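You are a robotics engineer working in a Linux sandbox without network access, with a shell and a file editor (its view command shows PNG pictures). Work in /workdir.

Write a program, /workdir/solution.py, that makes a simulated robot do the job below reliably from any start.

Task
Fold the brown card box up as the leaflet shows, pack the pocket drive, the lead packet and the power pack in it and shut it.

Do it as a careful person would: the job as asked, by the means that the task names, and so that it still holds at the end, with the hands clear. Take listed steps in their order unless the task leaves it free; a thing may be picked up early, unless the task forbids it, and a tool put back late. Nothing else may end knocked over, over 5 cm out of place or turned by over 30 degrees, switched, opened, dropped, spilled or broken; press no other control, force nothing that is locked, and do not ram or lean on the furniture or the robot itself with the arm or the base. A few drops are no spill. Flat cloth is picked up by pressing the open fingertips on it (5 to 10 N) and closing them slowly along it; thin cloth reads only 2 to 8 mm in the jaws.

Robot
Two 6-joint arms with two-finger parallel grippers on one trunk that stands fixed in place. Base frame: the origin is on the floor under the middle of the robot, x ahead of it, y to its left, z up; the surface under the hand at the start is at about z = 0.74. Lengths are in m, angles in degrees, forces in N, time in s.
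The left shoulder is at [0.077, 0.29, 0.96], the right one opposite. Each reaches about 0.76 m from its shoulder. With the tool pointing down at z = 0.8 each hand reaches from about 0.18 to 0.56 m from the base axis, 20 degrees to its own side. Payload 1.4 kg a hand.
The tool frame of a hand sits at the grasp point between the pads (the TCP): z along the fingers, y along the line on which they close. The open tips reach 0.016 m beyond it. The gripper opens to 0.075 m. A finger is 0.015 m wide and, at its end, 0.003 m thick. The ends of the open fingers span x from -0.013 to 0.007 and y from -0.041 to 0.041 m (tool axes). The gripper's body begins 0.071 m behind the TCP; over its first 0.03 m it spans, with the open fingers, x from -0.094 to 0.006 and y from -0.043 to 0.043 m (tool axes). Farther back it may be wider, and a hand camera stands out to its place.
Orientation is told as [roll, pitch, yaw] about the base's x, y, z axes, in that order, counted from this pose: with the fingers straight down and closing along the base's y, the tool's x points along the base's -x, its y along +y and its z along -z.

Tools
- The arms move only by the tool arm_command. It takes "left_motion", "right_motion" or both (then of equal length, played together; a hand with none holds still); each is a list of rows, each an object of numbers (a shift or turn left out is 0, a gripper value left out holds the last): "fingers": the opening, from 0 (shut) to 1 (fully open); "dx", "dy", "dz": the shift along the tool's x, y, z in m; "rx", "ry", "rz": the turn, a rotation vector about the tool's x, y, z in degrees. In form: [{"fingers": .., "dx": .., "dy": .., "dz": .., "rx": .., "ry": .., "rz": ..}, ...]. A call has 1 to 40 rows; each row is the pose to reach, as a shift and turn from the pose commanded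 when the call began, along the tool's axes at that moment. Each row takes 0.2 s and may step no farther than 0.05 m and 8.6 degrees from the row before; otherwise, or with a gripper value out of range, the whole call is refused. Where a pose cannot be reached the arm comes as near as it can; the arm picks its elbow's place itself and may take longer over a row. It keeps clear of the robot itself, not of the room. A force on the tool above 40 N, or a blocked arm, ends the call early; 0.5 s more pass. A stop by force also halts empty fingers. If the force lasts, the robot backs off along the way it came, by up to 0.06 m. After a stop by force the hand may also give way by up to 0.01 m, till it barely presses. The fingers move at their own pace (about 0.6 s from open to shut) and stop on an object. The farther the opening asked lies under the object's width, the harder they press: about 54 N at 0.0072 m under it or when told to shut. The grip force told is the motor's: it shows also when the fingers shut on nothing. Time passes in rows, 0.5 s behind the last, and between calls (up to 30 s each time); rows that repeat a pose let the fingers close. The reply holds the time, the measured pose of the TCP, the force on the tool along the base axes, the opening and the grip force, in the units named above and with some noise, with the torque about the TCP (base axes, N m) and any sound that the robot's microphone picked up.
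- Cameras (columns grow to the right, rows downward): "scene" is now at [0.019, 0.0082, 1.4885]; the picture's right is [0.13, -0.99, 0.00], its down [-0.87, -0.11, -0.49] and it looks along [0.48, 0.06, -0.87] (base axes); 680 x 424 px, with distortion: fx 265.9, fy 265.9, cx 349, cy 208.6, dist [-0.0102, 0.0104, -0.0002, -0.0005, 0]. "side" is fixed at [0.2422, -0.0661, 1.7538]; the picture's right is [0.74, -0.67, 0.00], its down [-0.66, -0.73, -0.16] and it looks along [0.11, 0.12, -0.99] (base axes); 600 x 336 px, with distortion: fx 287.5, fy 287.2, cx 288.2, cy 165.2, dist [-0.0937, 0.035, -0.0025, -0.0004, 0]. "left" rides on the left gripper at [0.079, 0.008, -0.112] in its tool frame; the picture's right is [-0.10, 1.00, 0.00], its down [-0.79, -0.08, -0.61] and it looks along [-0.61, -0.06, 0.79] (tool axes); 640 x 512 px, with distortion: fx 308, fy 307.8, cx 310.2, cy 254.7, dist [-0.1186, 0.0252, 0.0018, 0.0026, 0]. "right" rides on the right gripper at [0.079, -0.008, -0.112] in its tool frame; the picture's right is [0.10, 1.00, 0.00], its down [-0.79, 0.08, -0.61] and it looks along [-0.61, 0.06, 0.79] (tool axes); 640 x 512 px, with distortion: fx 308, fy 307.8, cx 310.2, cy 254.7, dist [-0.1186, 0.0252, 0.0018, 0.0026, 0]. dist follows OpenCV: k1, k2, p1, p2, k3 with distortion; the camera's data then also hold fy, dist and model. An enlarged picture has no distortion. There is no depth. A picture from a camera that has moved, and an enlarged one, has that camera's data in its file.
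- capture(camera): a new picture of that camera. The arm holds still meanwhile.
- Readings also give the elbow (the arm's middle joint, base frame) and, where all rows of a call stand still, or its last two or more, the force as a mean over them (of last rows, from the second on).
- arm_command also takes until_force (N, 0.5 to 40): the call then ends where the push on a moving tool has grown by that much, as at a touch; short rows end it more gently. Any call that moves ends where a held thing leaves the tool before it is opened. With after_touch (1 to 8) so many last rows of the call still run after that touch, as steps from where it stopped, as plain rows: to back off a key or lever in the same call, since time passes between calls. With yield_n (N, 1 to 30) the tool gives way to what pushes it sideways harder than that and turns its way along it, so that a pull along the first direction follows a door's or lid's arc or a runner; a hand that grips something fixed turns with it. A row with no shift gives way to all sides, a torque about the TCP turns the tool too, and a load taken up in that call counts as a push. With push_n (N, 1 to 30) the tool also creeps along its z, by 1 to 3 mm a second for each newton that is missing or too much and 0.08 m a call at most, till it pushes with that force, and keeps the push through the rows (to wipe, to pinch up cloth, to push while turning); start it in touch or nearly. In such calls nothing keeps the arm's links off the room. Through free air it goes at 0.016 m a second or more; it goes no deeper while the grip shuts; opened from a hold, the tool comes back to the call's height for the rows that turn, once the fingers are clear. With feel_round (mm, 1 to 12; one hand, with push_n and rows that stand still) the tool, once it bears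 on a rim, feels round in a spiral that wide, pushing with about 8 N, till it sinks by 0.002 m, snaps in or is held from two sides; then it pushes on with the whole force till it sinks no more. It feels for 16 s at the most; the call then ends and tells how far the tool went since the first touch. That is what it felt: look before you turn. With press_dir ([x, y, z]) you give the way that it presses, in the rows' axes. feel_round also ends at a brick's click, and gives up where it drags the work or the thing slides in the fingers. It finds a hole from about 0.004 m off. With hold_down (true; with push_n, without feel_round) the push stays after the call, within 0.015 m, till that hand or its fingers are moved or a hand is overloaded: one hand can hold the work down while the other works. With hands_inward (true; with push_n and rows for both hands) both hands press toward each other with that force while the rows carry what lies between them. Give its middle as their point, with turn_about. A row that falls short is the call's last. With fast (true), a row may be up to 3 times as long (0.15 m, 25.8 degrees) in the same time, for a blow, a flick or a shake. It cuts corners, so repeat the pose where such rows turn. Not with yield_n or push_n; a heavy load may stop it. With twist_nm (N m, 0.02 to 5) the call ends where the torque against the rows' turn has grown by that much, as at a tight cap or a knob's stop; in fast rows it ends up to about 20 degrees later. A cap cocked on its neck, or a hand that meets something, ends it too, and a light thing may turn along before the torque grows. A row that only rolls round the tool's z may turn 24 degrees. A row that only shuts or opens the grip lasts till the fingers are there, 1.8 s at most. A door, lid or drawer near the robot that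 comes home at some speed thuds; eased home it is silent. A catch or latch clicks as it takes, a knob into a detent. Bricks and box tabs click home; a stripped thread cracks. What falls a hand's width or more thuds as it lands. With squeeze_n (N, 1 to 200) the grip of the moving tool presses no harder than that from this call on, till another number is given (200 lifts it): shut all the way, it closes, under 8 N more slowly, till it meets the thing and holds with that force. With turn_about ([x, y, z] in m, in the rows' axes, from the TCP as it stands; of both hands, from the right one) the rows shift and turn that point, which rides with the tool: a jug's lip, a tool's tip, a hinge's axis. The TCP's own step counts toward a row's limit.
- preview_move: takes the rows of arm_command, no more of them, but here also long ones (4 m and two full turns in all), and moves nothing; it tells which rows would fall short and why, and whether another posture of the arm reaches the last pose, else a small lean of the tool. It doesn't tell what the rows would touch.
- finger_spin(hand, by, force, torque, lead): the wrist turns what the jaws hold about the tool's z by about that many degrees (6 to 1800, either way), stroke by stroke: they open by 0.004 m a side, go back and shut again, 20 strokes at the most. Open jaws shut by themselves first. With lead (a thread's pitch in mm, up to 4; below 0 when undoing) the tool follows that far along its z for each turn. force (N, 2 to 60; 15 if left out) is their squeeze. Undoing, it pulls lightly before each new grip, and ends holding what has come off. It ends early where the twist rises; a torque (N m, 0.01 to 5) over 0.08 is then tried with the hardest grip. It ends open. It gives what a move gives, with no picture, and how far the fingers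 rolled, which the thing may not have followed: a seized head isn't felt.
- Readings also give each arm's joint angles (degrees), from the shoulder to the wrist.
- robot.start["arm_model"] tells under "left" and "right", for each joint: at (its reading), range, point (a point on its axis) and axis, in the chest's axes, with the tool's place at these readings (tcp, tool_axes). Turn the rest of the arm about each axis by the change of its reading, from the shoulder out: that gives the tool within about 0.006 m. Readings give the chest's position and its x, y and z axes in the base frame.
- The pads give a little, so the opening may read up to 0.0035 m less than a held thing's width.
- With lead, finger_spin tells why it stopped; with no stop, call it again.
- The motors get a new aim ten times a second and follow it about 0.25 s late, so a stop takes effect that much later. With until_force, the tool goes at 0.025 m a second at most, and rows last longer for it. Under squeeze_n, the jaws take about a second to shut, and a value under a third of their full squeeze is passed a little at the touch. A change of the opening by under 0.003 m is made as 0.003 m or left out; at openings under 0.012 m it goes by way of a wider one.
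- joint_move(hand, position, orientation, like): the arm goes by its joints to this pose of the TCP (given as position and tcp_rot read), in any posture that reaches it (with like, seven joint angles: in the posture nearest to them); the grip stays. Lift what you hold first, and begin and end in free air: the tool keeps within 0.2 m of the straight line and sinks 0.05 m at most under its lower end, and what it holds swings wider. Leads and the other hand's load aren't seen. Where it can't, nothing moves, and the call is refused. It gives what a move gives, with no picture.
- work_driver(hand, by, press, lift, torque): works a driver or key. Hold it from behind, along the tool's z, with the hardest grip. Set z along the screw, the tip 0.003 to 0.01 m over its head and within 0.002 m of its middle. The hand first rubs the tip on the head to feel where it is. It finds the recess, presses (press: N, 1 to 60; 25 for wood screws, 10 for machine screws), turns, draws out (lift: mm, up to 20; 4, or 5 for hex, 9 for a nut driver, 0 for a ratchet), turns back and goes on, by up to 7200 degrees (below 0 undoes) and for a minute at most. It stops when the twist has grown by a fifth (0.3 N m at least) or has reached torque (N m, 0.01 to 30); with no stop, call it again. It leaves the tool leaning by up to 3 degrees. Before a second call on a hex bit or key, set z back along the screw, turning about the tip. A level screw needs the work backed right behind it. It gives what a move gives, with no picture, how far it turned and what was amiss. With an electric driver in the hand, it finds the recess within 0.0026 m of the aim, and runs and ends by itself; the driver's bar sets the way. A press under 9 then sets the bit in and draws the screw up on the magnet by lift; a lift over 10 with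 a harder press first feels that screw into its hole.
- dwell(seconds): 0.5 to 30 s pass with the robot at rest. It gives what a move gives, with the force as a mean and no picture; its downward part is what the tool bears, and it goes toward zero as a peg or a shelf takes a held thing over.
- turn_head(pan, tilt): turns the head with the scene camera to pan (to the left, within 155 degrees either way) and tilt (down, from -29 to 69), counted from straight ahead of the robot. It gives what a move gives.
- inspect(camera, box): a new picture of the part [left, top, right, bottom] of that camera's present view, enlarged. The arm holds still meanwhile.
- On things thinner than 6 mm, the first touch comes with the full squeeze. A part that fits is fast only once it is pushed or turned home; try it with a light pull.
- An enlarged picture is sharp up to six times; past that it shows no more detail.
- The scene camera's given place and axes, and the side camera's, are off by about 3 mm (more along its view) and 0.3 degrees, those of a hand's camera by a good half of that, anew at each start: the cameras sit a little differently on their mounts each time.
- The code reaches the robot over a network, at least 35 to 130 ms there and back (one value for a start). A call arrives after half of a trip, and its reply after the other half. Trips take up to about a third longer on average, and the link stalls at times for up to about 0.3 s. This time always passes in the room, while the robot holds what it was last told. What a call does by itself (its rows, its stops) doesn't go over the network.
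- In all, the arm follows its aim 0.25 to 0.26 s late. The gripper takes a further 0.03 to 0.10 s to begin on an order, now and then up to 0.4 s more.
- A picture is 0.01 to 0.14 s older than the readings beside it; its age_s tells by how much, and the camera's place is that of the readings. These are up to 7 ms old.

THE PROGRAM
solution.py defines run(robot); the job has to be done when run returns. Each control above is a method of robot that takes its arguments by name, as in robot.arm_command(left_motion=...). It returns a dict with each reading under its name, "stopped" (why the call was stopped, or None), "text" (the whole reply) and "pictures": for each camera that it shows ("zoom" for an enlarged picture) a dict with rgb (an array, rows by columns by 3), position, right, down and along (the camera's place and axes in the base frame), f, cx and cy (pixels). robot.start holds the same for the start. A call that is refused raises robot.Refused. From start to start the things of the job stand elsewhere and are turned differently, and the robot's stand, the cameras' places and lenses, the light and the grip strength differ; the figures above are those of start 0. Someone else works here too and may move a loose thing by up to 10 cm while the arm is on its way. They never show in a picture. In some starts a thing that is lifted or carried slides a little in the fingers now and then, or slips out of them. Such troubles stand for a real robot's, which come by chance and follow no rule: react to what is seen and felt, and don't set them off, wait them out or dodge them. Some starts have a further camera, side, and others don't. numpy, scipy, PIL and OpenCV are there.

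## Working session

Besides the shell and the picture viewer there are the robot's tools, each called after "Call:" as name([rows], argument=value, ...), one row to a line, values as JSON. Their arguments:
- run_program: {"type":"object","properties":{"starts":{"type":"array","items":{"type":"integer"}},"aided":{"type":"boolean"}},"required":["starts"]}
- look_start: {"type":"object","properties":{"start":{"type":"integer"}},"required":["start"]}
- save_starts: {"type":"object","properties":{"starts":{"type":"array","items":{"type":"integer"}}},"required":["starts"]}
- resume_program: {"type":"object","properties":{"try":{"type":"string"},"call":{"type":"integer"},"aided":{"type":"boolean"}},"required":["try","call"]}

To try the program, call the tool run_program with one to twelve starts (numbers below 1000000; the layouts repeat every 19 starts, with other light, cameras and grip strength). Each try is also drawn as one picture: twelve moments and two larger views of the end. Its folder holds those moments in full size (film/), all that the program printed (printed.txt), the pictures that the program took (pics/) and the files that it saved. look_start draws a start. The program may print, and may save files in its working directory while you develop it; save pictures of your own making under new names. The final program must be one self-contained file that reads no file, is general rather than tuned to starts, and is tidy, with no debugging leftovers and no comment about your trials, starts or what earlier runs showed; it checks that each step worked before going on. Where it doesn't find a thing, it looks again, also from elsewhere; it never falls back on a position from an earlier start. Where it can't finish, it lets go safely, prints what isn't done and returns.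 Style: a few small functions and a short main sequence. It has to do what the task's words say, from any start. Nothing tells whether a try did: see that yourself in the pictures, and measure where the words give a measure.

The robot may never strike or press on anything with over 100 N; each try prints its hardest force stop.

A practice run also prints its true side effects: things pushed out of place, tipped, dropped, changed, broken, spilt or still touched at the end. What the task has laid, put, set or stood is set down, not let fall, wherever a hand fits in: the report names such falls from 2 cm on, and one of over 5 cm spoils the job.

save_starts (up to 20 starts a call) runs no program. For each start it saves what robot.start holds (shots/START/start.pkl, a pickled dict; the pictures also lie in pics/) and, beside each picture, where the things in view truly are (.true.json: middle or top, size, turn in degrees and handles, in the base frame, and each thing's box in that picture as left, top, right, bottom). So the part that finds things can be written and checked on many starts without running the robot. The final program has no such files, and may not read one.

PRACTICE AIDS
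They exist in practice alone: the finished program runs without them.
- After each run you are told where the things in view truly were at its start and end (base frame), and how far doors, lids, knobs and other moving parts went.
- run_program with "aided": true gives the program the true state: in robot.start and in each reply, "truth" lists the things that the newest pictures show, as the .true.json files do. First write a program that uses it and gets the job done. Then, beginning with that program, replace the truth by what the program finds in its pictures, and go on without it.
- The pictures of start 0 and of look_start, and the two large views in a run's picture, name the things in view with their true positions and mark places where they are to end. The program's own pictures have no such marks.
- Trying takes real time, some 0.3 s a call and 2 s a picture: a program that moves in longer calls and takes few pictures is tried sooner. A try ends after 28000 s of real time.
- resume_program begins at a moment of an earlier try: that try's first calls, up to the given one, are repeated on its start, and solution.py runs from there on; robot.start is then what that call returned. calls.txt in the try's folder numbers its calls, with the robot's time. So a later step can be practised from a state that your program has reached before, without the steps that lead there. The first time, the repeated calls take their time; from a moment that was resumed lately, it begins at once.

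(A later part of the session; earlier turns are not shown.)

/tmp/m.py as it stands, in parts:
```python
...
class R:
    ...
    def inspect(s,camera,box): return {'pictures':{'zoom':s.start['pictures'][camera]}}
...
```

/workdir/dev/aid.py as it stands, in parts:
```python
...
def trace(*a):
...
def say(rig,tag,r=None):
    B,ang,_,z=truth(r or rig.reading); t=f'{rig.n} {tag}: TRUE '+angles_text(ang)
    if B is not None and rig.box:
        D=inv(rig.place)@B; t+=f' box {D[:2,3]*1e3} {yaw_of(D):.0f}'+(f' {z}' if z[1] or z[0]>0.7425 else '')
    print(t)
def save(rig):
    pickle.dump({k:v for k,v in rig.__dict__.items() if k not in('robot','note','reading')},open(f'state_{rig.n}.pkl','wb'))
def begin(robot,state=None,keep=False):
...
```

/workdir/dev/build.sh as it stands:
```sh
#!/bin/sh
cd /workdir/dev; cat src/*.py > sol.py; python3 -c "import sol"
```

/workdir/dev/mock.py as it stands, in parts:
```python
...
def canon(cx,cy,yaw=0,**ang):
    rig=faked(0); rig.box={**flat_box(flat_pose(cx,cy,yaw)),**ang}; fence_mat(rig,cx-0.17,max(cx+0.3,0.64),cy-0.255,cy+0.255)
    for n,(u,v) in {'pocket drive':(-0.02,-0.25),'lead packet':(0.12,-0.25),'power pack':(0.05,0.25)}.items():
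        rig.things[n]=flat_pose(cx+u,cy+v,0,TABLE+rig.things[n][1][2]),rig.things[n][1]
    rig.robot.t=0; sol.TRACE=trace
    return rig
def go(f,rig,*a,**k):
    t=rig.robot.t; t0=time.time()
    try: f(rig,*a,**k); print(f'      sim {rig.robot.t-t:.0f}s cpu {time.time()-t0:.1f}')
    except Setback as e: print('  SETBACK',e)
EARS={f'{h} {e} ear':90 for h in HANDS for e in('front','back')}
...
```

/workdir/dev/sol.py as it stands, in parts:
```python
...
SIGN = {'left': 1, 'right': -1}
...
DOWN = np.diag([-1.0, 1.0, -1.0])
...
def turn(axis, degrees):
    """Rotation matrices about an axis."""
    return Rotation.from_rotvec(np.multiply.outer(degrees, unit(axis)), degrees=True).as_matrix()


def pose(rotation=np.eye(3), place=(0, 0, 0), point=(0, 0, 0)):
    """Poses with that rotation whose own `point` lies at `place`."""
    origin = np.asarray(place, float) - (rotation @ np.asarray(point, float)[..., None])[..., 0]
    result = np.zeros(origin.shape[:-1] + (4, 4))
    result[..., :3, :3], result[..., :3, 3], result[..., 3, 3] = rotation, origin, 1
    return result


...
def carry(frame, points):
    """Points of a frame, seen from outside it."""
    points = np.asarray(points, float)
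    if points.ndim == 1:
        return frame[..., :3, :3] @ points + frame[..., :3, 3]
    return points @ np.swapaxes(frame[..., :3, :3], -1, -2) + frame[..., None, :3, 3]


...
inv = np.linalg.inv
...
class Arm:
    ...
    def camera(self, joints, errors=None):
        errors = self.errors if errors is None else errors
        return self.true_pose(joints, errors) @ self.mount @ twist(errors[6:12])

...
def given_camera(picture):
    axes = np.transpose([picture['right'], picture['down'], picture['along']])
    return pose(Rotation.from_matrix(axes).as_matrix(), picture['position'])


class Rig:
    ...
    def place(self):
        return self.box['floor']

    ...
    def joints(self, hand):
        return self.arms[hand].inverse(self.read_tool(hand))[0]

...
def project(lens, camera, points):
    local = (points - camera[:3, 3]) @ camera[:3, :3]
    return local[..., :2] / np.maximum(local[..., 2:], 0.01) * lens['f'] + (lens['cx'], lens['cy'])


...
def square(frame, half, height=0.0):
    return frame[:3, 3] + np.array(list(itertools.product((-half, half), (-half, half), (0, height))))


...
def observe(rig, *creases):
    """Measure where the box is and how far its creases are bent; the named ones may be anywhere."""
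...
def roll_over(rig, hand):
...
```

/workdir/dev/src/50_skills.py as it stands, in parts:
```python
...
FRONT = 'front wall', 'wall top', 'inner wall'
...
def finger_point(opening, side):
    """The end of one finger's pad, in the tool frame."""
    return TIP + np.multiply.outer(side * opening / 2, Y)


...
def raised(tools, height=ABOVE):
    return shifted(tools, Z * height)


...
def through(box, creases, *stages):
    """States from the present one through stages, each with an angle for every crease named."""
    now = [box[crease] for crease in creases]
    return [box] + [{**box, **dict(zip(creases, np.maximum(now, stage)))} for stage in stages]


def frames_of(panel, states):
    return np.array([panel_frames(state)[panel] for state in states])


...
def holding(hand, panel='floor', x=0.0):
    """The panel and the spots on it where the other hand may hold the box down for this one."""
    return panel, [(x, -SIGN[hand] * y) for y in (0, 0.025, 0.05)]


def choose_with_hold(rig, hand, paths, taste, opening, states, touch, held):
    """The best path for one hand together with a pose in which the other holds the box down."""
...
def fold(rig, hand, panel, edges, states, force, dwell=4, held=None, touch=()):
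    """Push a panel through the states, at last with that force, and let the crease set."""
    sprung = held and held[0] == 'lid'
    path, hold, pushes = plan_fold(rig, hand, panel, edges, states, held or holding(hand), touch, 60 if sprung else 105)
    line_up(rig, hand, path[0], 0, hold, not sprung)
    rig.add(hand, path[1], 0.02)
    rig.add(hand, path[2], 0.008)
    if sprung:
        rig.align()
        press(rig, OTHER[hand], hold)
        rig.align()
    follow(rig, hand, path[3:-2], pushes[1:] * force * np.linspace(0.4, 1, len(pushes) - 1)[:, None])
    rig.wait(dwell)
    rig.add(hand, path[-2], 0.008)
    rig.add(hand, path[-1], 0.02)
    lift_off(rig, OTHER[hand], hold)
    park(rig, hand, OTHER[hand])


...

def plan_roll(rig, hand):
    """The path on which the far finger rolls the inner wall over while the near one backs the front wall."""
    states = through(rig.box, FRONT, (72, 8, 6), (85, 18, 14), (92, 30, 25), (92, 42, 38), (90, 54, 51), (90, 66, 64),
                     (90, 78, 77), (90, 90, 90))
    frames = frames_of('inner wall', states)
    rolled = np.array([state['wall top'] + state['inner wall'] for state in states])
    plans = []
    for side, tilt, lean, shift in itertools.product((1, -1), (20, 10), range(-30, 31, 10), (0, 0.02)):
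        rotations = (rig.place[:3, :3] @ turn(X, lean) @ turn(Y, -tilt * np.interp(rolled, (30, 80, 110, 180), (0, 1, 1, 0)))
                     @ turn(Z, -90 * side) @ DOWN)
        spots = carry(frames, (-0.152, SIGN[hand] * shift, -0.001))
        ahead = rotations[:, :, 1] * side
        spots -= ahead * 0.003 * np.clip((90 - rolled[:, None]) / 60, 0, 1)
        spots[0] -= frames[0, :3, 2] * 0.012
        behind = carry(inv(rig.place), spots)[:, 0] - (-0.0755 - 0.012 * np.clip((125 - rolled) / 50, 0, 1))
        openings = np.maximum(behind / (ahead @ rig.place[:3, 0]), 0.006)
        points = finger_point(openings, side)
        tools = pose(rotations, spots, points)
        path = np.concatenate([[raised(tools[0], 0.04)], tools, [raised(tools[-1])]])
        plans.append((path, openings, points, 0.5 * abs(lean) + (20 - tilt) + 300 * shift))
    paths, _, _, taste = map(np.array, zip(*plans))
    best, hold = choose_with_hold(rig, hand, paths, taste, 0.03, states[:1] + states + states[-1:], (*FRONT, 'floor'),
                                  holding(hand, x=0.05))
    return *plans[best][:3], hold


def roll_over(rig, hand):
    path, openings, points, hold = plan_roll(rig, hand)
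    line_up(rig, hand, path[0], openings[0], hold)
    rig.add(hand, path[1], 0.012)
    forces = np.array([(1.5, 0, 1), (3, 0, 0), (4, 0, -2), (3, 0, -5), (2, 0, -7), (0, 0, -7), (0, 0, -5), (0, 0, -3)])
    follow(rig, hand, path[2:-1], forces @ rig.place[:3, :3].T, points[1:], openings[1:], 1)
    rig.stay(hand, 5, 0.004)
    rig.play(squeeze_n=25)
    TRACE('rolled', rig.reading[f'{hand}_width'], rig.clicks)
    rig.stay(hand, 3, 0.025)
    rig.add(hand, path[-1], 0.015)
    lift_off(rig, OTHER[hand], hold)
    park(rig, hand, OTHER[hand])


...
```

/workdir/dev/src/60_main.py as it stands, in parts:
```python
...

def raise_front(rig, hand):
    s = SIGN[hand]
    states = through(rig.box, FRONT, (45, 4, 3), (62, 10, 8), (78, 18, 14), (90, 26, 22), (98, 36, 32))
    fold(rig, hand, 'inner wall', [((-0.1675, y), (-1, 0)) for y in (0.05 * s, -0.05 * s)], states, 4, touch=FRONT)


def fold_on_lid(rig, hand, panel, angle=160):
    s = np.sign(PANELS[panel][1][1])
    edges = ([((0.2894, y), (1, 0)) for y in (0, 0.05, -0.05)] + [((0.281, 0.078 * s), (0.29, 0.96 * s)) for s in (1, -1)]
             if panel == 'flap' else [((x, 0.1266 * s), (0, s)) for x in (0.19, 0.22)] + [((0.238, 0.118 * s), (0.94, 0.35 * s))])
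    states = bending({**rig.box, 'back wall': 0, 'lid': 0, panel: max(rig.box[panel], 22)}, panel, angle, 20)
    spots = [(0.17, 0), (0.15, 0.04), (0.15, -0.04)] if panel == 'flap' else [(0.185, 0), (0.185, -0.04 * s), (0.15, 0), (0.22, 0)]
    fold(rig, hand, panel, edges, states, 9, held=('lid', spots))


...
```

Call:
run_program(starts=[0,2], aided=true)

```text
start 0: the program ran to its end; ended at 467 s after 168 calls; force stops 0; side effects: none; picture: runs/023_start0/film.png
truly, at the start (base frame, m): brown card box middle [0.368, 0.021, 0.741], turned -106.0 degrees; pocket drive middle [0.368, -0.213, 0.748], turned 147.0 degrees; brown card box inside top [0.37, 0.02, 0.743], turned -106.0 degrees; lead packet middle [0.513, -0.221, 0.751], turned 63.0 degrees; power pack middle [0.315, 0.229, 0.753], turned -51.0 degrees; brown card box left front ear middle [0.307, 0.161, 0.741], turned to -0.0 degrees (shut 90.0, open 0.0); brown card box front wall middle [0.276, 0.047, 0.741], turned to -0.0 degrees (shut 90.0, open 0.0); brown card box wall top middle [0.252, 0.054, 0.741], turned to -0.0 degrees (shut 90.0, open 0.0); brown card box left side middle [0.401, 0.134, 0.741], turned to 0.0 degrees (shut 90.0, open 0.0); brown card box inner wall middle [0.229, 0.061, 0.741], turned to 0.0 degrees (shut 90.0, open 0.0); brown card box right side middle [0.336, -0.093, 0.741], turned to 0.0 degrees (shut 90.0, open 0.0); brown card box right back ear middle [0.427, -0.119, 0.741], turned to 0.0 degrees (shut 90.0, open 0.0); brown card box right front ear middle [0.242, -0.065, 0.741], turned to -0.0 degrees (shut 90.0, open 0.0); brown card box left back ear middle [0.492, 0.108, 0.741], turned to 0.0 degrees (shut 90.0, open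 0.0); brown card box right lid wing middle [0.52, -0.135, 0.741], turned to 0.0 degrees (shut 90.0, open 0.0); brown card box back wall middle [0.46, -0.006, 0.741], turned to -0.0 degrees (shut 90.0, open 0.0)
truly, at the end (base frame, m): brown card box middle [0.38, 0.005, 0.742], turned -54.0 degrees; pocket drive middle [0.263, -0.243, 0.748], turned 180.0 degrees; brown card box inside top [0.382, 0.006, 0.743], turned -54.0 degrees; lead packet middle [0.525, -0.242, 0.751], turned 0.0 degrees; power pack middle [0.281, 0.248, 0.753], turned 0.0 degrees; blue usb plug middle [0.25, 0.328, 0.744], turned -90.0 degrees; red usb plug middle [0.25, 0.37, 0.744], turned -90.0 degrees; blue usb lead middle [0.405, 0.315, 0.743]; brown card box left back ear middle [0.38, 0.125, 0.774], turned to 90.8 degrees (shut 90.0, open 0.0); brown card box right front ear middle [0.38, -0.112, 0.776], turned to 92.6 degrees (shut 90.0, open 0.0); red usb lead middle [0.405, 0.357, 0.743]; brown card box inner wall middle [0.302, -0.052, 0.809], turned to 1.2 degrees (shut 90.0, open 0.0); brown card box left side middle [0.314, 0.096, 0.756], turned to 40.9 degrees (shut 90.0, open 0.0); brown card box wall top middle [0.308, -0.048, 0.785], turned to 1.1 degrees (shut 90.0, open 0.0); brown card box left lid wing middle [0.47, 0.204, 0.742], turned to 0.0 degrees (shut 90.0, open 0.0); usb hub middle [0.323, 0.5, 0.764], turned -90.0 degrees
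truly, parts that move: brown card box left front ear turns from 90 (shut) to 0 (open) degrees: -0 at the start, -0 to 159.4 on the way, 150.2 at the end; brown card box front wall turns from 90 (shut) to 0 (open) degrees: -0 at the start, -0 to 123.4 on the way, 123.4 at the end; brown card box wall top turns from 90 (shut) to 0 (open) degrees: -0 at the start, -0 to 11.2 on the way, 1.1 at the end; brown card box left side turns from 90 (shut) to 0 (open) degrees: 0 at the start, 0 to 90 on the way, 40.9 at the end; brown card box inner wall turns from 90 (shut) to 0 (open) degrees: 0 at the start, 0 to 7.7 on the way, 1.2 at the end; brown card box right side turns from 90 (shut) to 0 (open) degrees: 0 at the start, -0.1 to 92.4 on the way, 41 at the end; brown card box right back ear turns from 90 (shut) to 0 (open) degrees: 0 at the start, 0 to 159.3 on the way, 93 at the end; brown card box right front ear turns from 90 (shut) to 0 (open) degrees: -0 at the start, -0 to 158.9 on the way, 92.6 at the end
.99 [-1.6  1.1 -0.8 -0.7 -3.4 -2.6]
sight 1.00 [ 2.  -0.8 -1.6 -1.9 -2.  -5. ]
sight 1.00 [ 0.   0.3 -1.1  1.9  2.7  3.3]
misfits [0.7 0.6 0.4 0.9 0.9 1.6 0.9] [ -1.2  13.5  11.1  34.6  -5.   42.6  -1.   -0.5  -1.1  -0.4  -1.4   0.1   8.5  -2.6  -1.8   1.7 -14.9  -0.4   0.4  -2.1   8.5  10.9]
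grip pocket drive 0.05 0.05
grip lead packet 0.04 0.04
grip power pack 0.04 0.04
grip pocket drive 0.05 0.05
46 SEEN 0.98  at [367.2  20.3] -15.8
  plan r rbe 0 up 12,-23 cam -89,-46 tip 104,-120,6 | up 0,0 cam 56,83 tip 0,0,2
52 SEEN 0.99 rbe=17 at [366.8  20.5] -15.8
  plan r rbe 18 up 0,0 cam -100,7 tip 123,-117,5 | up -5,17 cam -96,-27 tip 0,0,2
61 SEEN 0.97 rbe=91 at [367.7  20.6] -15.8
66 SEEN 0.97 rbe=90 at [367.6   4.2] -10.3
grip power pack 0.04 0.04
  plan l lbe 9 up -12,34 cam -89,38 tip 109,118,7 | up 0,0 cam -65,76 tip 0,0,2
74 SEEN 0.98 rbe=89 at [367.7   4.4] -10.1
  plan l lbe 9 up -12,34 cam -89,38 tip 109,118,6 | up 0,0 cam -64,77 tip 0,0,2
80 SEEN 0.95 lbe=16 rbe=89 at [367.2   3.7] -10.2
  plan l lbe 28 up -3,17 cam -34,-93 tip 116,133,2 | up -14,-20 cam -65,76 tip 0,0,3
90 SEEN 0.98 lbe=90 rbe=89 at [368.1   4.6] -10.2
  plan l lbe 25 up 0,57 cam 0,-82 tip 71,110,30 | up -17,-3 cam 64,-77 tip 0,0,3
99 SEEN 0.96 lbe=86 ls=20 rbe=89 at [366.3   1. ] -11.2
  plan l lfe 24 up 0,0 cam -32,-95 tip -119,135,2 | up 3,-17 cam -98,-19 tip 0,0,2
108 SEEN 0.93 lbe=86 lfe=95 ls=18 rbe=89 at [366.8   0.9] -11.2
  plan r rbe 30 up 0,-38 cam 0,-92 tip 71,-112,29 | up -49,-10 cam 53,76 tip 0,0,5
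117 SEEN 0.92 lbe=87 lfe=95 ls=18 rbe=89 rs=21 at [366.9   3.8] -9.6
122 SEEN 0.96 lbe=87 lfe=94 ls=16 rbe=89 rs=21 at [370.9   3.8] 34.8
  plan r rfe 26 up -10,-14 cam 41,90 tip -118,-133,2 | up 20,28 cam -97,-6 tip 0,0,4
131 SEEN 0.93 lbe=87 lfe=94 ls=15 rbe=90 rfe=93 rs=17 at [371.9   4.6] 34.8
  plan l lbe 44 up 0,48 cam 0,88 tip 71,102,32 | up -42,-31 cam 31,-93 tip 0,0,4
141 SEEN 0.92 lbe=90 lfe=94 ls=53 rbe=89 rfe=93 rs=19 at [372.7   4.5] 34.2
  plan r rbe 82 up -12,-26 cam -12,96 tip 72,-100,33 | up -34,61 cam 19,79 tip 0,0,5
151 SEEN 0.88 lbe=90 lfe=94 ls=52 rbe=92 rfe=92 rs=52 at [374.7   4.2] 34.9
  plan l lbe 41 up -13,61 cam 10,79 tip 63,81,57 | up -42,-31 cam -89,-1 tip -87,0,4
160 SEEN 0.88 fw=24 lbe=91 lfe=93 ls=53 rbe=93 rfe=91 rs=54 at [380.    5.2] 36.3
  plan r iw 20 up -20,-28 cam 8,95 tip -162,-50,26 | up 10,14 cam -81,59 tip 0,0,2
168 SEEN 0.85 fw=69 lbe=91 lfe=93 ls=39 rbe=93 rfe=93 rs=43 wt=3 at [379.8   5.3] 36.2
real 684.6813535690308 sim 466.3

start 2: the program ran to its end; ended at 394 s after 154 calls; force stops 0; side effects: none; picture: runs/023_start2/film.png
truly, at the start (base frame, m): brown card box middle [0.31, -0.031, 0.741], turned -88.0 degrees; pocket drive middle [0.456, -0.272, 0.748], turned -26.0 degrees; brown card box inside top [0.312, -0.031, 0.743], turned -88.0 degrees; lead packet middle [0.261, -0.271, 0.751], turned -156.0 degrees; power pack middle [0.306, 0.197, 0.753], turned 28.0 degrees; brown card box left side middle [0.307, 0.087, 0.741], turned to 0.0 degrees (shut 90.0, open 0.0); brown card box left front ear middle [0.209, 0.084, 0.741], turned to -0.0 degrees (shut 90.0, open 0.0); brown card box front wall middle [0.214, -0.034, 0.741], turned to -0.0 degrees (shut 90.0, open 0.0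); brown card box wall top middle [0.19, -0.034, 0.741], turned to -0.0 degrees (shut 90.0, open 0.0); brown card box inner wall middle [0.165, -0.035, 0.741], turned to 0.0 degrees (shut 90.0, open 0.0); brown card box right side middle [0.314, -0.149, 0.741], turned to 0.0 degrees (shut 90.0, open 0.0); brown card box left back ear middle [0.402, 0.09, 0.741], turned to 0.0 degrees (shut 90.0, open 0.0); brown card box right back ear middle [0.409, -0.146, 0.741], turned to 0.0 degrees (shut 90.0, open 0.0); brown card box back wall middle [0.406, -0.028, 0.741], turned to -0.0 degrees (shut 90.0, open 0.0); brown card box right front ear middle [0.216, -0.152, 0.741], turned to -0.0 degrees (shut 90.0, open 0.0); brown card box right lid wing middle [0.502, -0.134, 0.741], turned to 0.0 degrees (shut 90.0, open 0.0)
truly, at the end (base frame, m): brown card box middle [0.343, -0.048, 0.742], turned -54.0 degrees; pocket drive middle [0.448, -0.294, 0.748], turned 0.0 degrees; brown card box inside top [0.344, -0.047, 0.743], turned -54.0 degrees; lead packet middle [0.294, -0.296, 0.751], turned 180.0 degrees; power pack middle [0.306, 0.197, 0.753], turned 28.0 degrees; brown card box right front ear middle [0.343, -0.165, 0.776], turned to 95.0 degrees (shut 90.0, open 0.0); brown card box inner wall middle [0.264, -0.106, 0.809], turned to 1.3 degrees (shut 90.0, open 0.0); blue usb lead middle [0.355, 0.265, 0.743]; red usb lead middle [0.355, 0.307, 0.743]; brown card box wall top middle [0.27, -0.101, 0.785], turned to 1.2 degrees (shut 90.0, open 0.0); blue usb plug middle [0.2, 0.278, 0.744], turned -90.0 degrees; red usb plug middle [0.2, 0.32, 0.744], turned -90.0 degrees; usb hub middle [0.273, 0.45, 0.764], turned -90.0 degrees; drive bank middle [0.412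, 0.45, 0.785], turned -90.0 degrees; brown card box right side middle [0.409, -0.14, 0.756], turned to 42.0 degrees (shut 90.0, open 0.0); brown card box front wall middle [0.277, -0.096, 0.762], turned to 70.3 degrees (shut 90.0, open 0.0)
truly, parts that move: brown card box left side turns from 90 (shut) to 0 (open) degrees: 0 at the start, -0.1 to 86.2 on the way, 40 at the end; brown card box left front ear turns from 90 (shut) to 0 (open) degrees: -0 at the start, -0 to 161 on the way, 150 at the end; brown card box front wall turns from 90 (shut) to 0 (open) degrees: -0 at the start, -0 to 123.8 on the way, 70.3 at the end; brown card box wall top turns from 90 (shut) to 0 (open) degrees: -0 at the start, -0 to 12.4 on the way, 1.2 at the end; brown card box inner wall turns from 90 (shut) to 0 (open) degrees: 0 at the start, 0 to 9.2 on the way, 1.3 at the end; brown card box right side turns from 90 (shut) to 0 (open) degrees: 0 at the start, 0 to 92.1 on the way, 42 at the end; brown card box left back ear turns from 90 (shut) to 0 (open) degrees: 0 at the start, 0 to 159.6 on the way, 90.4 at the end; brown card box right back ear turns from 90 (shut) to 0 (open) degrees: 0 at the start, 0 to 157.5 on the way, 89.6 at the end
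1.00 [ -4.3  -2.    5.2  14.2 -13.3  -8.4]
sight 1.00 [-1.8  0.9 -2.4 -2.  -4.1  4.5]
sight 1.00 [-1.7  2.   1.   1.  -9.2 -0.3]
sight 0.99 [-0.1  1.2 -0.1  1.1 -2.5 -0.3]
sight 0.99 [-0.7 -0.5 -0.1 -2.3 -1.   1.3]
sight 1.00 [-0.1  0.  -0.9  3.4  0.   3.3]
misfits [1.1 0.4 0.9 0.9 0.9 0.8 0.7] [  8.8   6.7   6.9 -65.   64.9  16.1  -0.9   1.9   0.2   0.1   0.4   1.1 -18.7   4.6   1.    4.  -10.6   3.2   0.3  -0.8   5.    8.8]
grip pocket drive 0.05 0.05
grip lead packet 0.04 0.04
42 SEEN 0.93  at [305.7 -30.9] 1.4
  plan l lbe 4 up 12,23 cam -89,46 tip 104,120,4 | up 0,0 cam -48,88 tip 0,0,2
48 SEEN 0.96 lbe=19 at [305.9 -31.2] 1.4
  plan l lbe 17 up 0,0 cam -100,3 tip 123,117,5 | up 0,-17 cam -75,65 tip 0,0,3
57 SEEN 0.94 lbe=91 at [305.7 -31.2] 1.4
62 SEEN 0.95 lbe=88 at [324.5 -45.5] -9.2
  plan r rbe 0 up 12,-23 cam -89,-46 tip 104,-120,5 | up 0,0 cam 87,49 tip 0,0,2
68 SEEN 0.96 lbe=88 rbe=18 at [324.4 -45.5] -9.1
  plan r rbe 18 up 17,3 cam -97,19 tip 121,-117,4 | up -3,17 cam -99,-16 tip 0,0,2
77 SEEN 0.92 lbe=88 rbe=90 at [324.2 -45.3] -9.2
  plan l lbe 30 up 0,41 cam 0,91 tip 71,113,28 | up -49,-8 cam 57,-79 tip 0,0,4
86 SEEN 0.80 lbe=87 ls=24 rbe=90 at [324.9 -46.7] -10.1
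  plan l lfe 32 up 17,3 cam -33,-94 tip -119,136,4 | up 20,-14 cam -97,-19 tip 0,0,3
95 SEEN 0.89 lbe=88 lfe=95 ls=21 rbe=90 at [325.6 -46.8] -10.1
  plan r rbe 30 up 0,-25 cam 0,-97 tip 71,-115,27 | up -36,11 cam 61,78 tip 0,0,4
104 SEEN 0.92 lbe=88 lfe=95 ls=21 rbe=90 rs=18 at [328.8 -38.7] -7.0
109 SEEN 0.95 lbe=89 lfe=94 ls=21 rbe=90 rs=17 wt=3 at [329.7 -48.1] 34.8 TRUE wt=0
  plan r rfe 20 up -10,-14 cam -58,81 tip -119,-134,2 | up 0,0 cam -97,26 tip 0,0,2
118 SEEN 0.94 lbe=88 lfe=94 ls=20 rbe=91 rfe=93 rs=14 wt=3 at [330.2 -47.7] 34.9
  plan l lbe 44 up 0,25 cam 0,97 tip 71,99,32 | up -42,-31 cam 30,-93 tip 0,0,4
127 SEEN 0.93 fw=-3 iw=4 lbe=89 lfe=94 ls=49 rbe=91 rfe=93 rs=15 wt=4 at [331.4 -51. ] 33.7 TRUE iw=0 wt=0
  plan r rbe 38 up 0,-32 cam 0,95 tip 71,-101,32 | up -53,36 cam 16,93 tip 0,0,4
137 SEEN 0.89 fw=-4 iw=5 lbe=89 lfe=94 ls=49 rbe=91 rfe=93 rs=51 wt=4 at [331.3 -51.1] 34.0 TRUE iw=0 wt=0
  plan l lbe 61 up -14,52 cam 7,86 tip 64,84,57 | up -42,-32 cam -78,-35 tip -87,-25,4
146 SEEN 0.86 fw=22 iw=3 lbe=90 lfe=93 ls=49 rbe=90 rfe=92 rs=52 at [338.7 -48.9] 35.9
  plan r iw 25 up -6,-38 cam 9,92 tip -164,-50,27 | up 10,14 cam -81,59 tip 0,0,2
154 SEEN 0.76 fw=70 lbe=91 lfe=93 ls=39 rbe=90 rfe=94 rs=39 wt=3 at [338.6 -47.9] 35.6
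real 614.4794414043427 sim 393.5
```

```bash
cd /workdir; head -3 runs/023_start0/printed.txt runs/023_start2/printed.txt; ls runs/023_start0 | head -80 | tr '\n' ' '
```

```text
==> runs/023_start0/printed.txt <==
start 01:07:16
mat [ 180.   690.8 -246.   250. ]
thing pocket drive 0.25 [ 366.7 -210. ] -31.9

==> runs/023_start2/printed.txt <==
start 01:07:17
mat [ 134.4  636.3 -299.4  198.6]
thing pocket drive 0.23 [ 449.2 -271.4] 153.4
calls.txt film film.png pics printed.txt solution.py state_108.pkl state_117.pkl state_122.pkl state_131.pkl state_141.pkl state_151.pkl state_160.pkl state_168.pkl state_46.pkl state_52.pkl state_61.pkl state_66.pkl state_74.pkl state_80.pkl state_90.pkl state_99.pkl view_0003.pkl view_0004.pkl view_0005.pkl view_0006.pkl view_0008.pkl view_0010.pkl view_0012.pkl view_0014.pkl view_0016.pkl view_0018.pkl view_0020.pkl view_0022.pkl view_0024.pkl view_0026.pkl view_0028.pkl view_0030.pkl view_0032.pkl view_0034.pkl view_0044.pkl view_0045.pkl view_0046.pkl view_0050.pkl view_0051.pkl view_0052.pkl view_0059.pkl view_0060.pkl view_0061.pkl view_0064.pkl view_0065.pkl view_0066.pkl view_0072.pkl view_0073.pkl view_0074.pkl view_0078.pkl view_0079.pkl view_0080.pkl view_0088.pkl view_0089.pkl view_0090.pkl view_0097.pkl view_0098.pkl view_0099.pkl view_0106.pkl view_0107.pkl view_0108.pkl view_0115.pkl view_0116.pkl view_0117.pkl view_0120.pkl view_0121.pkl view_0122.pkl view_0129.pkl view_0130.pkl view_0131.pkl view_0139.pkl view_0140.pkl view_0141.pkl view_0149.pkl 
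```

View /workdir/runs/023_start0/film.png

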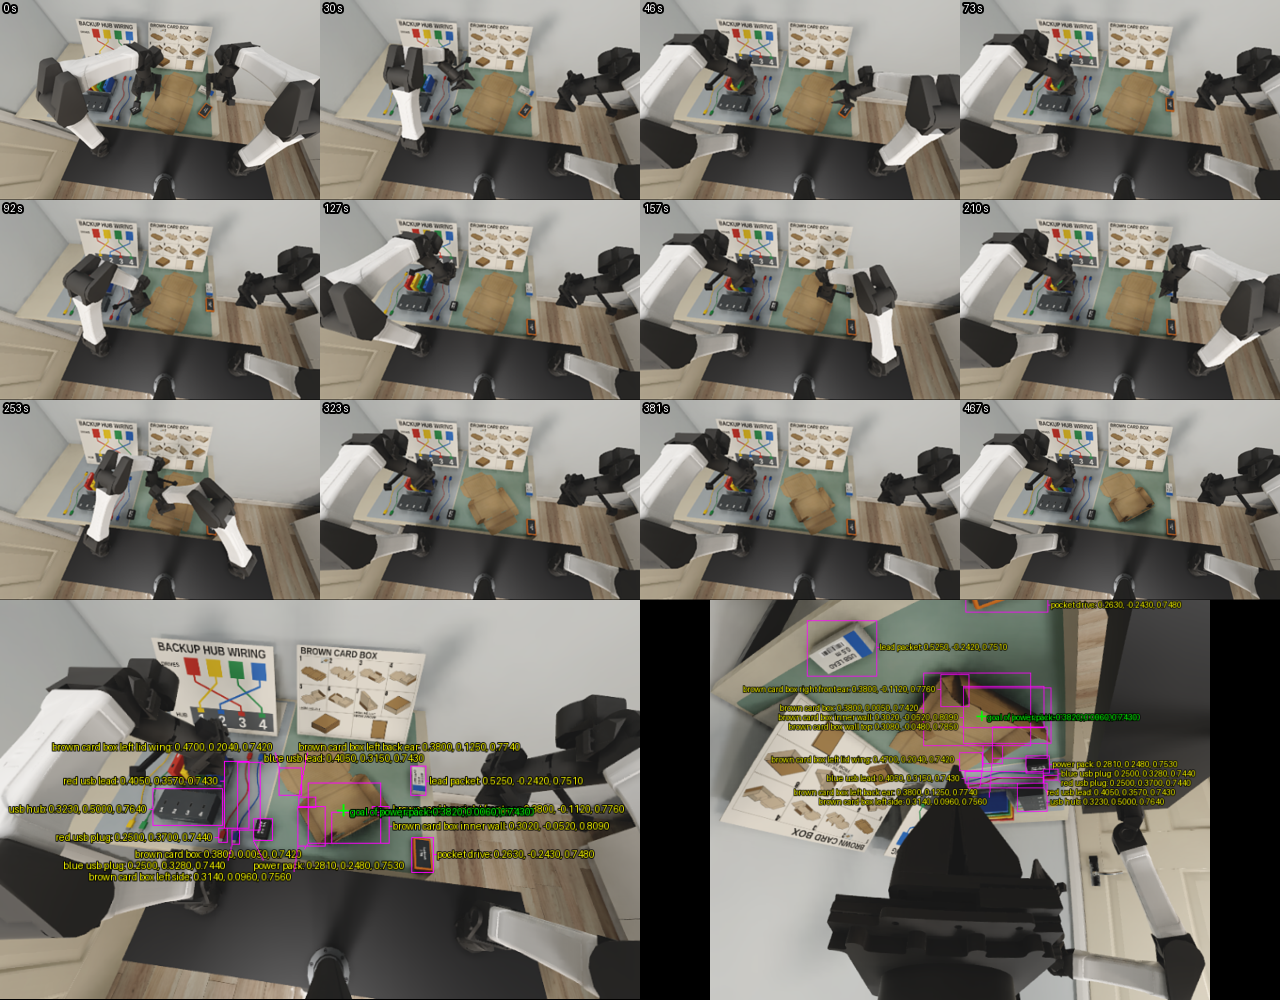

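```bash
cd /workdir
python3 - <<'E'
import re
p='/workdir/dev/src/50_skills.py'; s=open(p).read()
s=s.replace("sprung = held and held[0] == 'lid'","sprung = held is not None")
old=s[s.index("def plan_roll"):s.index("def roll_over")]
new='''def plan_roll(rig, hand):
    """The path on which the far finger rolls the inner wall over while the near one backs the front wall."""
    states = through(rig.box, FRONT, (42, 34, 33), (58, 38, 36), (74, 42, 40), (88, 48, 46), (90, 57, 55), (90, 68, 66),
                     (90, 79, 78), (90, 90, 90))
    frames = frames_of('inner wall', states)
    rolled = np.array([sum(state[crease] for crease in FRONT) - 90 for state in states])
    wall = carry(inv(rig.place) @ frames_of('front wall', states), (-0.1165, 0, 0))[:, 0]
    plans = []
    for side, tilt, lean, shift in itertools.product((1, -1), (20, 10), range(-30, 31, 10), (0, 0.02)):
        rotations = (rig.place[:3, :3] @ turn(X, lean) @ turn(Y, -tilt * np.interp(rolled, (30, 80, 110, 180), (0, 1, 1, 0)))
                     @ turn(Z, -90 * side) @ DOWN)
        spots = carry(frames, (-0.152, SIGN[hand] * shift, -0.001))
        ahead = rotations[:, :, 1] * side
        spots -= ahead * 0.003 * np.clip((90 - rolled[:, None]) / 60, 0, 1)
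        spots[0] -= frames[0, :3, 2] * 0.012
        behind = carry(inv(rig.place), spots)[:, 0] - (wall - 0.008 * np.clip((110 - rolled) / 30, 0, 1))
        openings = np.maximum(behind / (ahead @ rig.place[:3, 0]), 0.013)
        points = finger_point(openings, side)
        tools = pose(rotations, spots, points)
        path = np.concatenate([[raised(tools[0], 0.04)], tools, [raised(tools[-1])]])
        plans.append((path, openings, points, 0.5 * abs(lean) + (20 - tilt) + 300 * shift))
    paths, _, _, taste = map(np.array, zip(*plans))
    best, hold = choose_with_hold(rig, hand, paths, taste, 0.03, states[:1] + states + states[-1:], (*FRONT, 'floor'),
                                  holding(hand, x=0.05))
    return *plans[best][:3], hold


'''
s=s.replace(old,new)
s=s.replace("forces = np.array([(1.5, 0, 1), (3, 0, 0), (4, 0, -2), (3, 0, -5), (2, 0, -7), (0, 0, -7), (0, 0, -5), (0, 0, -3)])",
"forces = np.array([(1.5, 0, -0.5), (2.5, 0, -2), (3, 0, -4), (3, 0, -6), (2, 0, -8), (0, 0, -8), (0, 0, -6), (0, 0, -3)])")
open(p,'w').write(s)
p='/workdir/dev/src/60_main.py'; s=open(p).read()
old=s[s.index("def raise_front"):s.index("def fold_on_lid")]
new='''def crease_top(rig, hand):
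    s = SIGN[hand]
    states = through({**rig.box, 'front wall': 0, 'wall top': 12, 'inner wall': 10}, FRONT[1:],
                     *[(a * 1.1, a * 0.9) for a in (22, 33, 44, 53, 62)])
    fold(rig, hand, 'inner wall', [((-0.1675, y * s), (-1, 0)) for y in (0.06, 0.045)], states, 5,
         held=('front wall', [(-0.087, -y * s) for y in (0, 0.025, 0.04)]), touch=FRONT)


'''
s=s.replace(old,new); open(p,'w').write(s)
E
sh dev/build.sh
cat > /tmp/t1.py <<'E'
import sys; sys.path.insert(0,'/workdir/dev')
from mock import *
for cx in (0.34,0.38,0.42):
    rig=canon(cx,0,35,**EARS,**{'left side':52,'right side':52,'front wall':24})
    go(crease_top,rig,'right'); rig.box.update({'wall top':33,'inner wall':28})
    go(roll_over,rig,'right')
E
python3 /tmp/t1.py; sed -n 158,162p runs/023_start0/calls.txt | cut -c1-200
```

```text
  SETBACK the hands have no clear way to the inner wall
  plan r fw 6 up 0,0 cam 0,100 tip -110,0,64 | up 10,14 cam -82,57 tip 50,0,2
rolled 0.00 0
      sim 21s cpu 0.3
  plan r iw 61 up -42,-31 cam 32,83 tip -163,-45,6 | up 33,18 cam -79,59 tip -87,0,4
      sim 24s cpu 0.8
  plan r fw 6 up 0,0 cam 0,100 tip -110,0,64 | up 10,14 cam -82,57 tip 50,0,2
rolled 0.00 0
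      sim 21s cpu 0.3
  plan r iw 38 up -42,-31 cam 32,83 tip -163,-45,6 | up 33,18 cam -79,59 tip -87,0,4
      sim 24s cpu 0.9
  plan r fw 10 up 0,0 cam 0,100 tip -110,0,64 | up 20,28 cam -59,80 tip 50,0,3
rolled 0.00 0
      sim 22s cpu 0.3
158 442.8 s inspect
159 442.9 s inspect
160 442.9 s inspect
161 452.4 s arm_command
162 455.2 s arm_command
```

```bash
cd /workdir; cat >> dev/aid.py <<'E'
def shot(rig,tag,cams=('scene',),centre=(-0.06,0,0.03),half=0.12):
    """zoomed pictures of the box, saved as shot_N_tag_cam.png"""
    P=square(rig.place@pose(place=centre),half,0.02)
    for cam in cams:
        if cam=='side' and 'side' not in rig.lenses: continue
        frame=rig.head if cam=='scene' else given_camera(rig.lenses['side']) if cam=='side' else rig.arms[cam].camera(rig.joints(cam))
        lens=rig.lenses[cam]; px=project(lens,frame,P); size=np.array(lens['rgb'].shape[1::-1])
        h=size*min((np.ptp(px,axis=0)/size).max()*0.5,0.5); m=np.clip((px.min(0)+px.max(0))/2,h,size-h)
        r=rig.robot.inspect(camera=cam,box=np.r_[m-h,m+h].astype(int).tolist()); rig.n+=1
        cv2.imwrite(f'shot_{rig.n:03d}_{tag}_{cam}.png',r['pictures']['zoom']['rgb'][:,:,::-1])
    say(rig,tag,r)
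def filming(rig,cams=('scene',),**k):
    """a picture after each push"""
    def tr(*a):
        trace(*a)
        if a[0] in('push','rolled'): shot(rig,f'{a[0]}',cams,**k)
    sol.TRACE=tr
E
cat > solution.py <<'E'
import sys; sys.path.insert(0,'/workdir/dev')
from aid import *
import aid
def run(robot):
    rig=begin(robot,'/workdir/runs/023_start0/state_160.pkl'); aid.VERBOSE=True
    try:
        crease_top(rig,'right'); observe(rig,*FRONT)
        filming(rig,('scene','right'))
        roll_over(rig,'right'); shot(rig,'end',('scene','left','right')); observe(rig,*FRONT,'left side','right side')
    except Setback as e: print('SETBACK',e); save(rig)
E
```

```text
(no output)
```

Call:
resume_program(try="023_start0", call=160, aided=true)

```text
start 0: the program ran to its end; ended at 495 s after 46 calls; force stops 0; side effects: none; picture: runs/024_start0/film.png
truly, at the start (base frame, m): brown card box middle [0.368, 0.021, 0.741], turned -106.0 degrees; pocket drive middle [0.368, -0.213, 0.748], turned 147.0 degrees; brown card box inside top [0.37, 0.02, 0.743], turned -106.0 degrees; lead packet middle [0.513, -0.221, 0.751], turned 63.0 degrees; power pack middle [0.315, 0.229, 0.753], turned -51.0 degrees; brown card box left front ear middle [0.307, 0.161, 0.741], turned to -0.0 degrees (shut 90.0, open 0.0); brown card box front wall middle [0.276, 0.047, 0.741], turned to -0.0 degrees (shut 90.0, open 0.0); brown card box wall top middle [0.252, 0.054, 0.741], turned to -0.0 degrees (shut 90.0, open 0.0); brown card box left side middle [0.401, 0.134, 0.741], turned to 0.0 degrees (shut 90.0, open 0.0); brown card box inner wall middle [0.229, 0.061, 0.741], turned to 0.0 degrees (shut 90.0, open 0.0); brown card box right side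 middle [0.336, -0.093, 0.741], turned to 0.0 degrees (shut 90.0, open 0.0); brown card box right back ear middle [0.427, -0.119, 0.741], turned to 0.0 degrees (shut 90.0, open 0.0); brown card box right front ear middle [0.242, -0.065, 0.741], turned to -0.0 degrees (shut 90.0, open 0.0); brown card box left back ear middle [0.492, 0.108, 0.741], turned to 0.0 degrees (shut 90.0, open 0.0); brown card box right lid wing middle [0.52, -0.135, 0.741], turned to 0.0 degrees (shut 90.0, open 0.0); brown card box back wall middle [0.46, -0.006, 0.741], turned to -0.0 degrees (shut 90.0, open 0.0)
truly, at the end (base frame, m): brown card box middle [0.382, 0.008, 0.742], turned -53.0 degrees; pocket drive middle [0.263, -0.243, 0.748], turned 180.0 degrees; brown card box inside top [0.383, 0.009, 0.743], turned -53.0 degrees; lead packet middle [0.525, -0.242, 0.751], turned 0.0 degrees; power pack middle [0.281, 0.248, 0.753], turned 0.0 degrees; blue usb plug middle [0.25, 0.328, 0.744], turned -90.0 degrees; red usb plug middle [0.25, 0.37, 0.744], turned -90.0 degrees; blue usb lead middle [0.405, 0.315, 0.743]; brown card box left back ear middle [0.382, 0.123, 0.773], turned to 90.8 degrees (shut 90.0, open 0.0); red usb lead middle [0.405, 0.357, 0.743]; brown card box right front ear middle [0.379, -0.104, 0.775], turned to 91.7 degrees (shut 90.0, open 0.0); brown card box inner wall middle [0.289, -0.063, 0.785], turned to 1.4 degrees (shut 90.0, open 0.0); brown card box left side middle [0.315, 0.095, 0.758], turned to 51.3 degrees (shut 90.0, open 0.0); brown card box left lid wing middle [0.466, 0.209, 0.742], turned to 0.0 degrees (shut 90.0, open 0.0); brown card box wall top middle [0.291, -0.062, 0.761], turned to 60.2 degrees (shut 90.0, open 0.0); usb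 hub middle [0.323, 0.5, 0.764], turned -90.0 degrees
truly, parts that move: brown card box left front ear turns from 90 (shut) to 0 (open) degrees: -0 at the start, -0 to 159.4 on the way, 92.2 at the end; brown card box front wall turns from 90 (shut) to 0 (open) degrees: -0 at the start, -0 to 48.5 on the way, 22 at the end; brown card box wall top turns from 90 (shut) to 0 (open) degrees: -0 at the start, -0 to 105.5 on the way, 60.2 at the end; brown card box left side turns from 90 (shut) to 0 (open) degrees: 0 at the start, 0 to 90 on the way, 51.3 at the end; brown card box inner wall turns from 90 (shut) to 0 (open) degrees: 0 at the start, 0 to 13.9 on the way, 1.4 at the end; brown card box right side turns from 90 (shut) to 0 (open) degrees: 0 at the start, -0.1 to 92.4 on the way, 53.2 at the end; brown card box right back ear turns from 90 (shut) to 0 (open) degrees: 0 at the start, 0 to 159.3 on the way, 93 at the end; brown card box right front ear turns from 90 (shut) to 0 (open) degrees: -0 at the start, -0 to 158.9 on the way, 91.7 at the end
  plan r iw 110 up -47,-7 cam 37,89 tip -163,-60,6 | up 34,17 cam -78,61 tip -87,0,4
   push 1 [8.8 6.4 7.6] [2.  1.5 1.1]
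   push 4 [-3.1 -1.7 -0.6] [ 4.4  3.4 -1.1]
   push 4 [-3.3 -1.7 -0.6] [3.2 2.  0.4]
169 SEEN 0.75 fw=52 lbe=92 lfe=93 ls=52 rbe=93 rfe=91 rs=53 at [381.4   7.4] 37.5 TRUE wt=60
  plan r fw 5 up 0,0 cam 0,100 tip -101,0,68 | up 11,14 cam -79,61 tip 50,0,2
   push 0 [-1.   0.3  0.3] [ 1.2  0.9 -0.5]
172 push: TRUE fw=36 iw=3 lbe=91 lfe=92 ls=51 rbe=93 rfe=92 rs=53 wt=79 box [0.8 0.1] -1
   push 1 [-8.6 -5.8 -0.3] [ 1.8  1.6 -1.8]
175 push: TRUE fw=22 lbe=91 lfe=92 ls=51 rbe=93 rfe=92 rs=53 wt=60 box [0.8 0.1] -1
   push 2 [-2.7  0.3  0.9] [ 0.9  0.6 -2. ]
178 push: TRUE fw=22 lbe=91 lfe=92 ls=51 rbe=93 rfe=92 rs=53 wt=60 box [0.8 0.1] -1
   push 3 [2.3 4.  2.7] [ 0.6  0.5 -3.3]
181 push: TRUE fw=22 lbe=91 lfe=92 ls=51 rbe=93 rfe=92 rs=53 wt=60 box [0.8 0.1] -1
   push 4 [6.7 6.5 5.6] [ 0.   0.6 -5. ]
184 push: TRUE fw=22 lbe=91 lfe=92 ls=51 rbe=93 rfe=92 rs=53 wt=60 box [0.8 0.1] -1
   push 5 [7.7 6.3 2.8] [-0.9  0.1 -3.6]
187 push: TRUE fw=22 lbe=91 lfe=92 ls=51 rbe=93 rfe=92 rs=53 wt=60 box [0.8 0.1] -1
   push 6 [-1.5 -2.5 -0. ] [ 0.4  1.4 -2.1]
190 push: TRUE fw=22 lbe=91 lfe=92 ls=51 rbe=93 rfe=92 rs=53 wt=60 box [0.8 0.1] -1
   push 7 [-1.7 -3.  -1.1] [0.1 0.5 0.9]
193 push: TRUE fw=22 lbe=91 lfe=92 ls=51 rbe=93 rfe=92 rs=53 wt=60 box [0.8 0.1] -1
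   push 7 [ 0.7 -0.  -0.1] [-0.1  0.  -0.3]
196 push: TRUE fw=22 lbe=91 lfe=92 ls=51 rbe=93 rfe=92 rs=53 wt=60 box [0.8 0.1] -1
rolled 0.00 0
199 rolled: TRUE fw=22 lbe=91 lfe=92 ls=51 rbe=93 rfe=92 rs=53 wt=60 box [0.8 0.1] -1
203 end: TRUE lbe=91 ls=51 rfe=92 wt=60 box [0.8 0.1] -1
206 SEEN 0.79 fw=52 lbe=91 lfe=93 ls=52 rbe=92 rfe=91 rs=53 at [382.1   7.6] 37.6 TRUE wt=60
```

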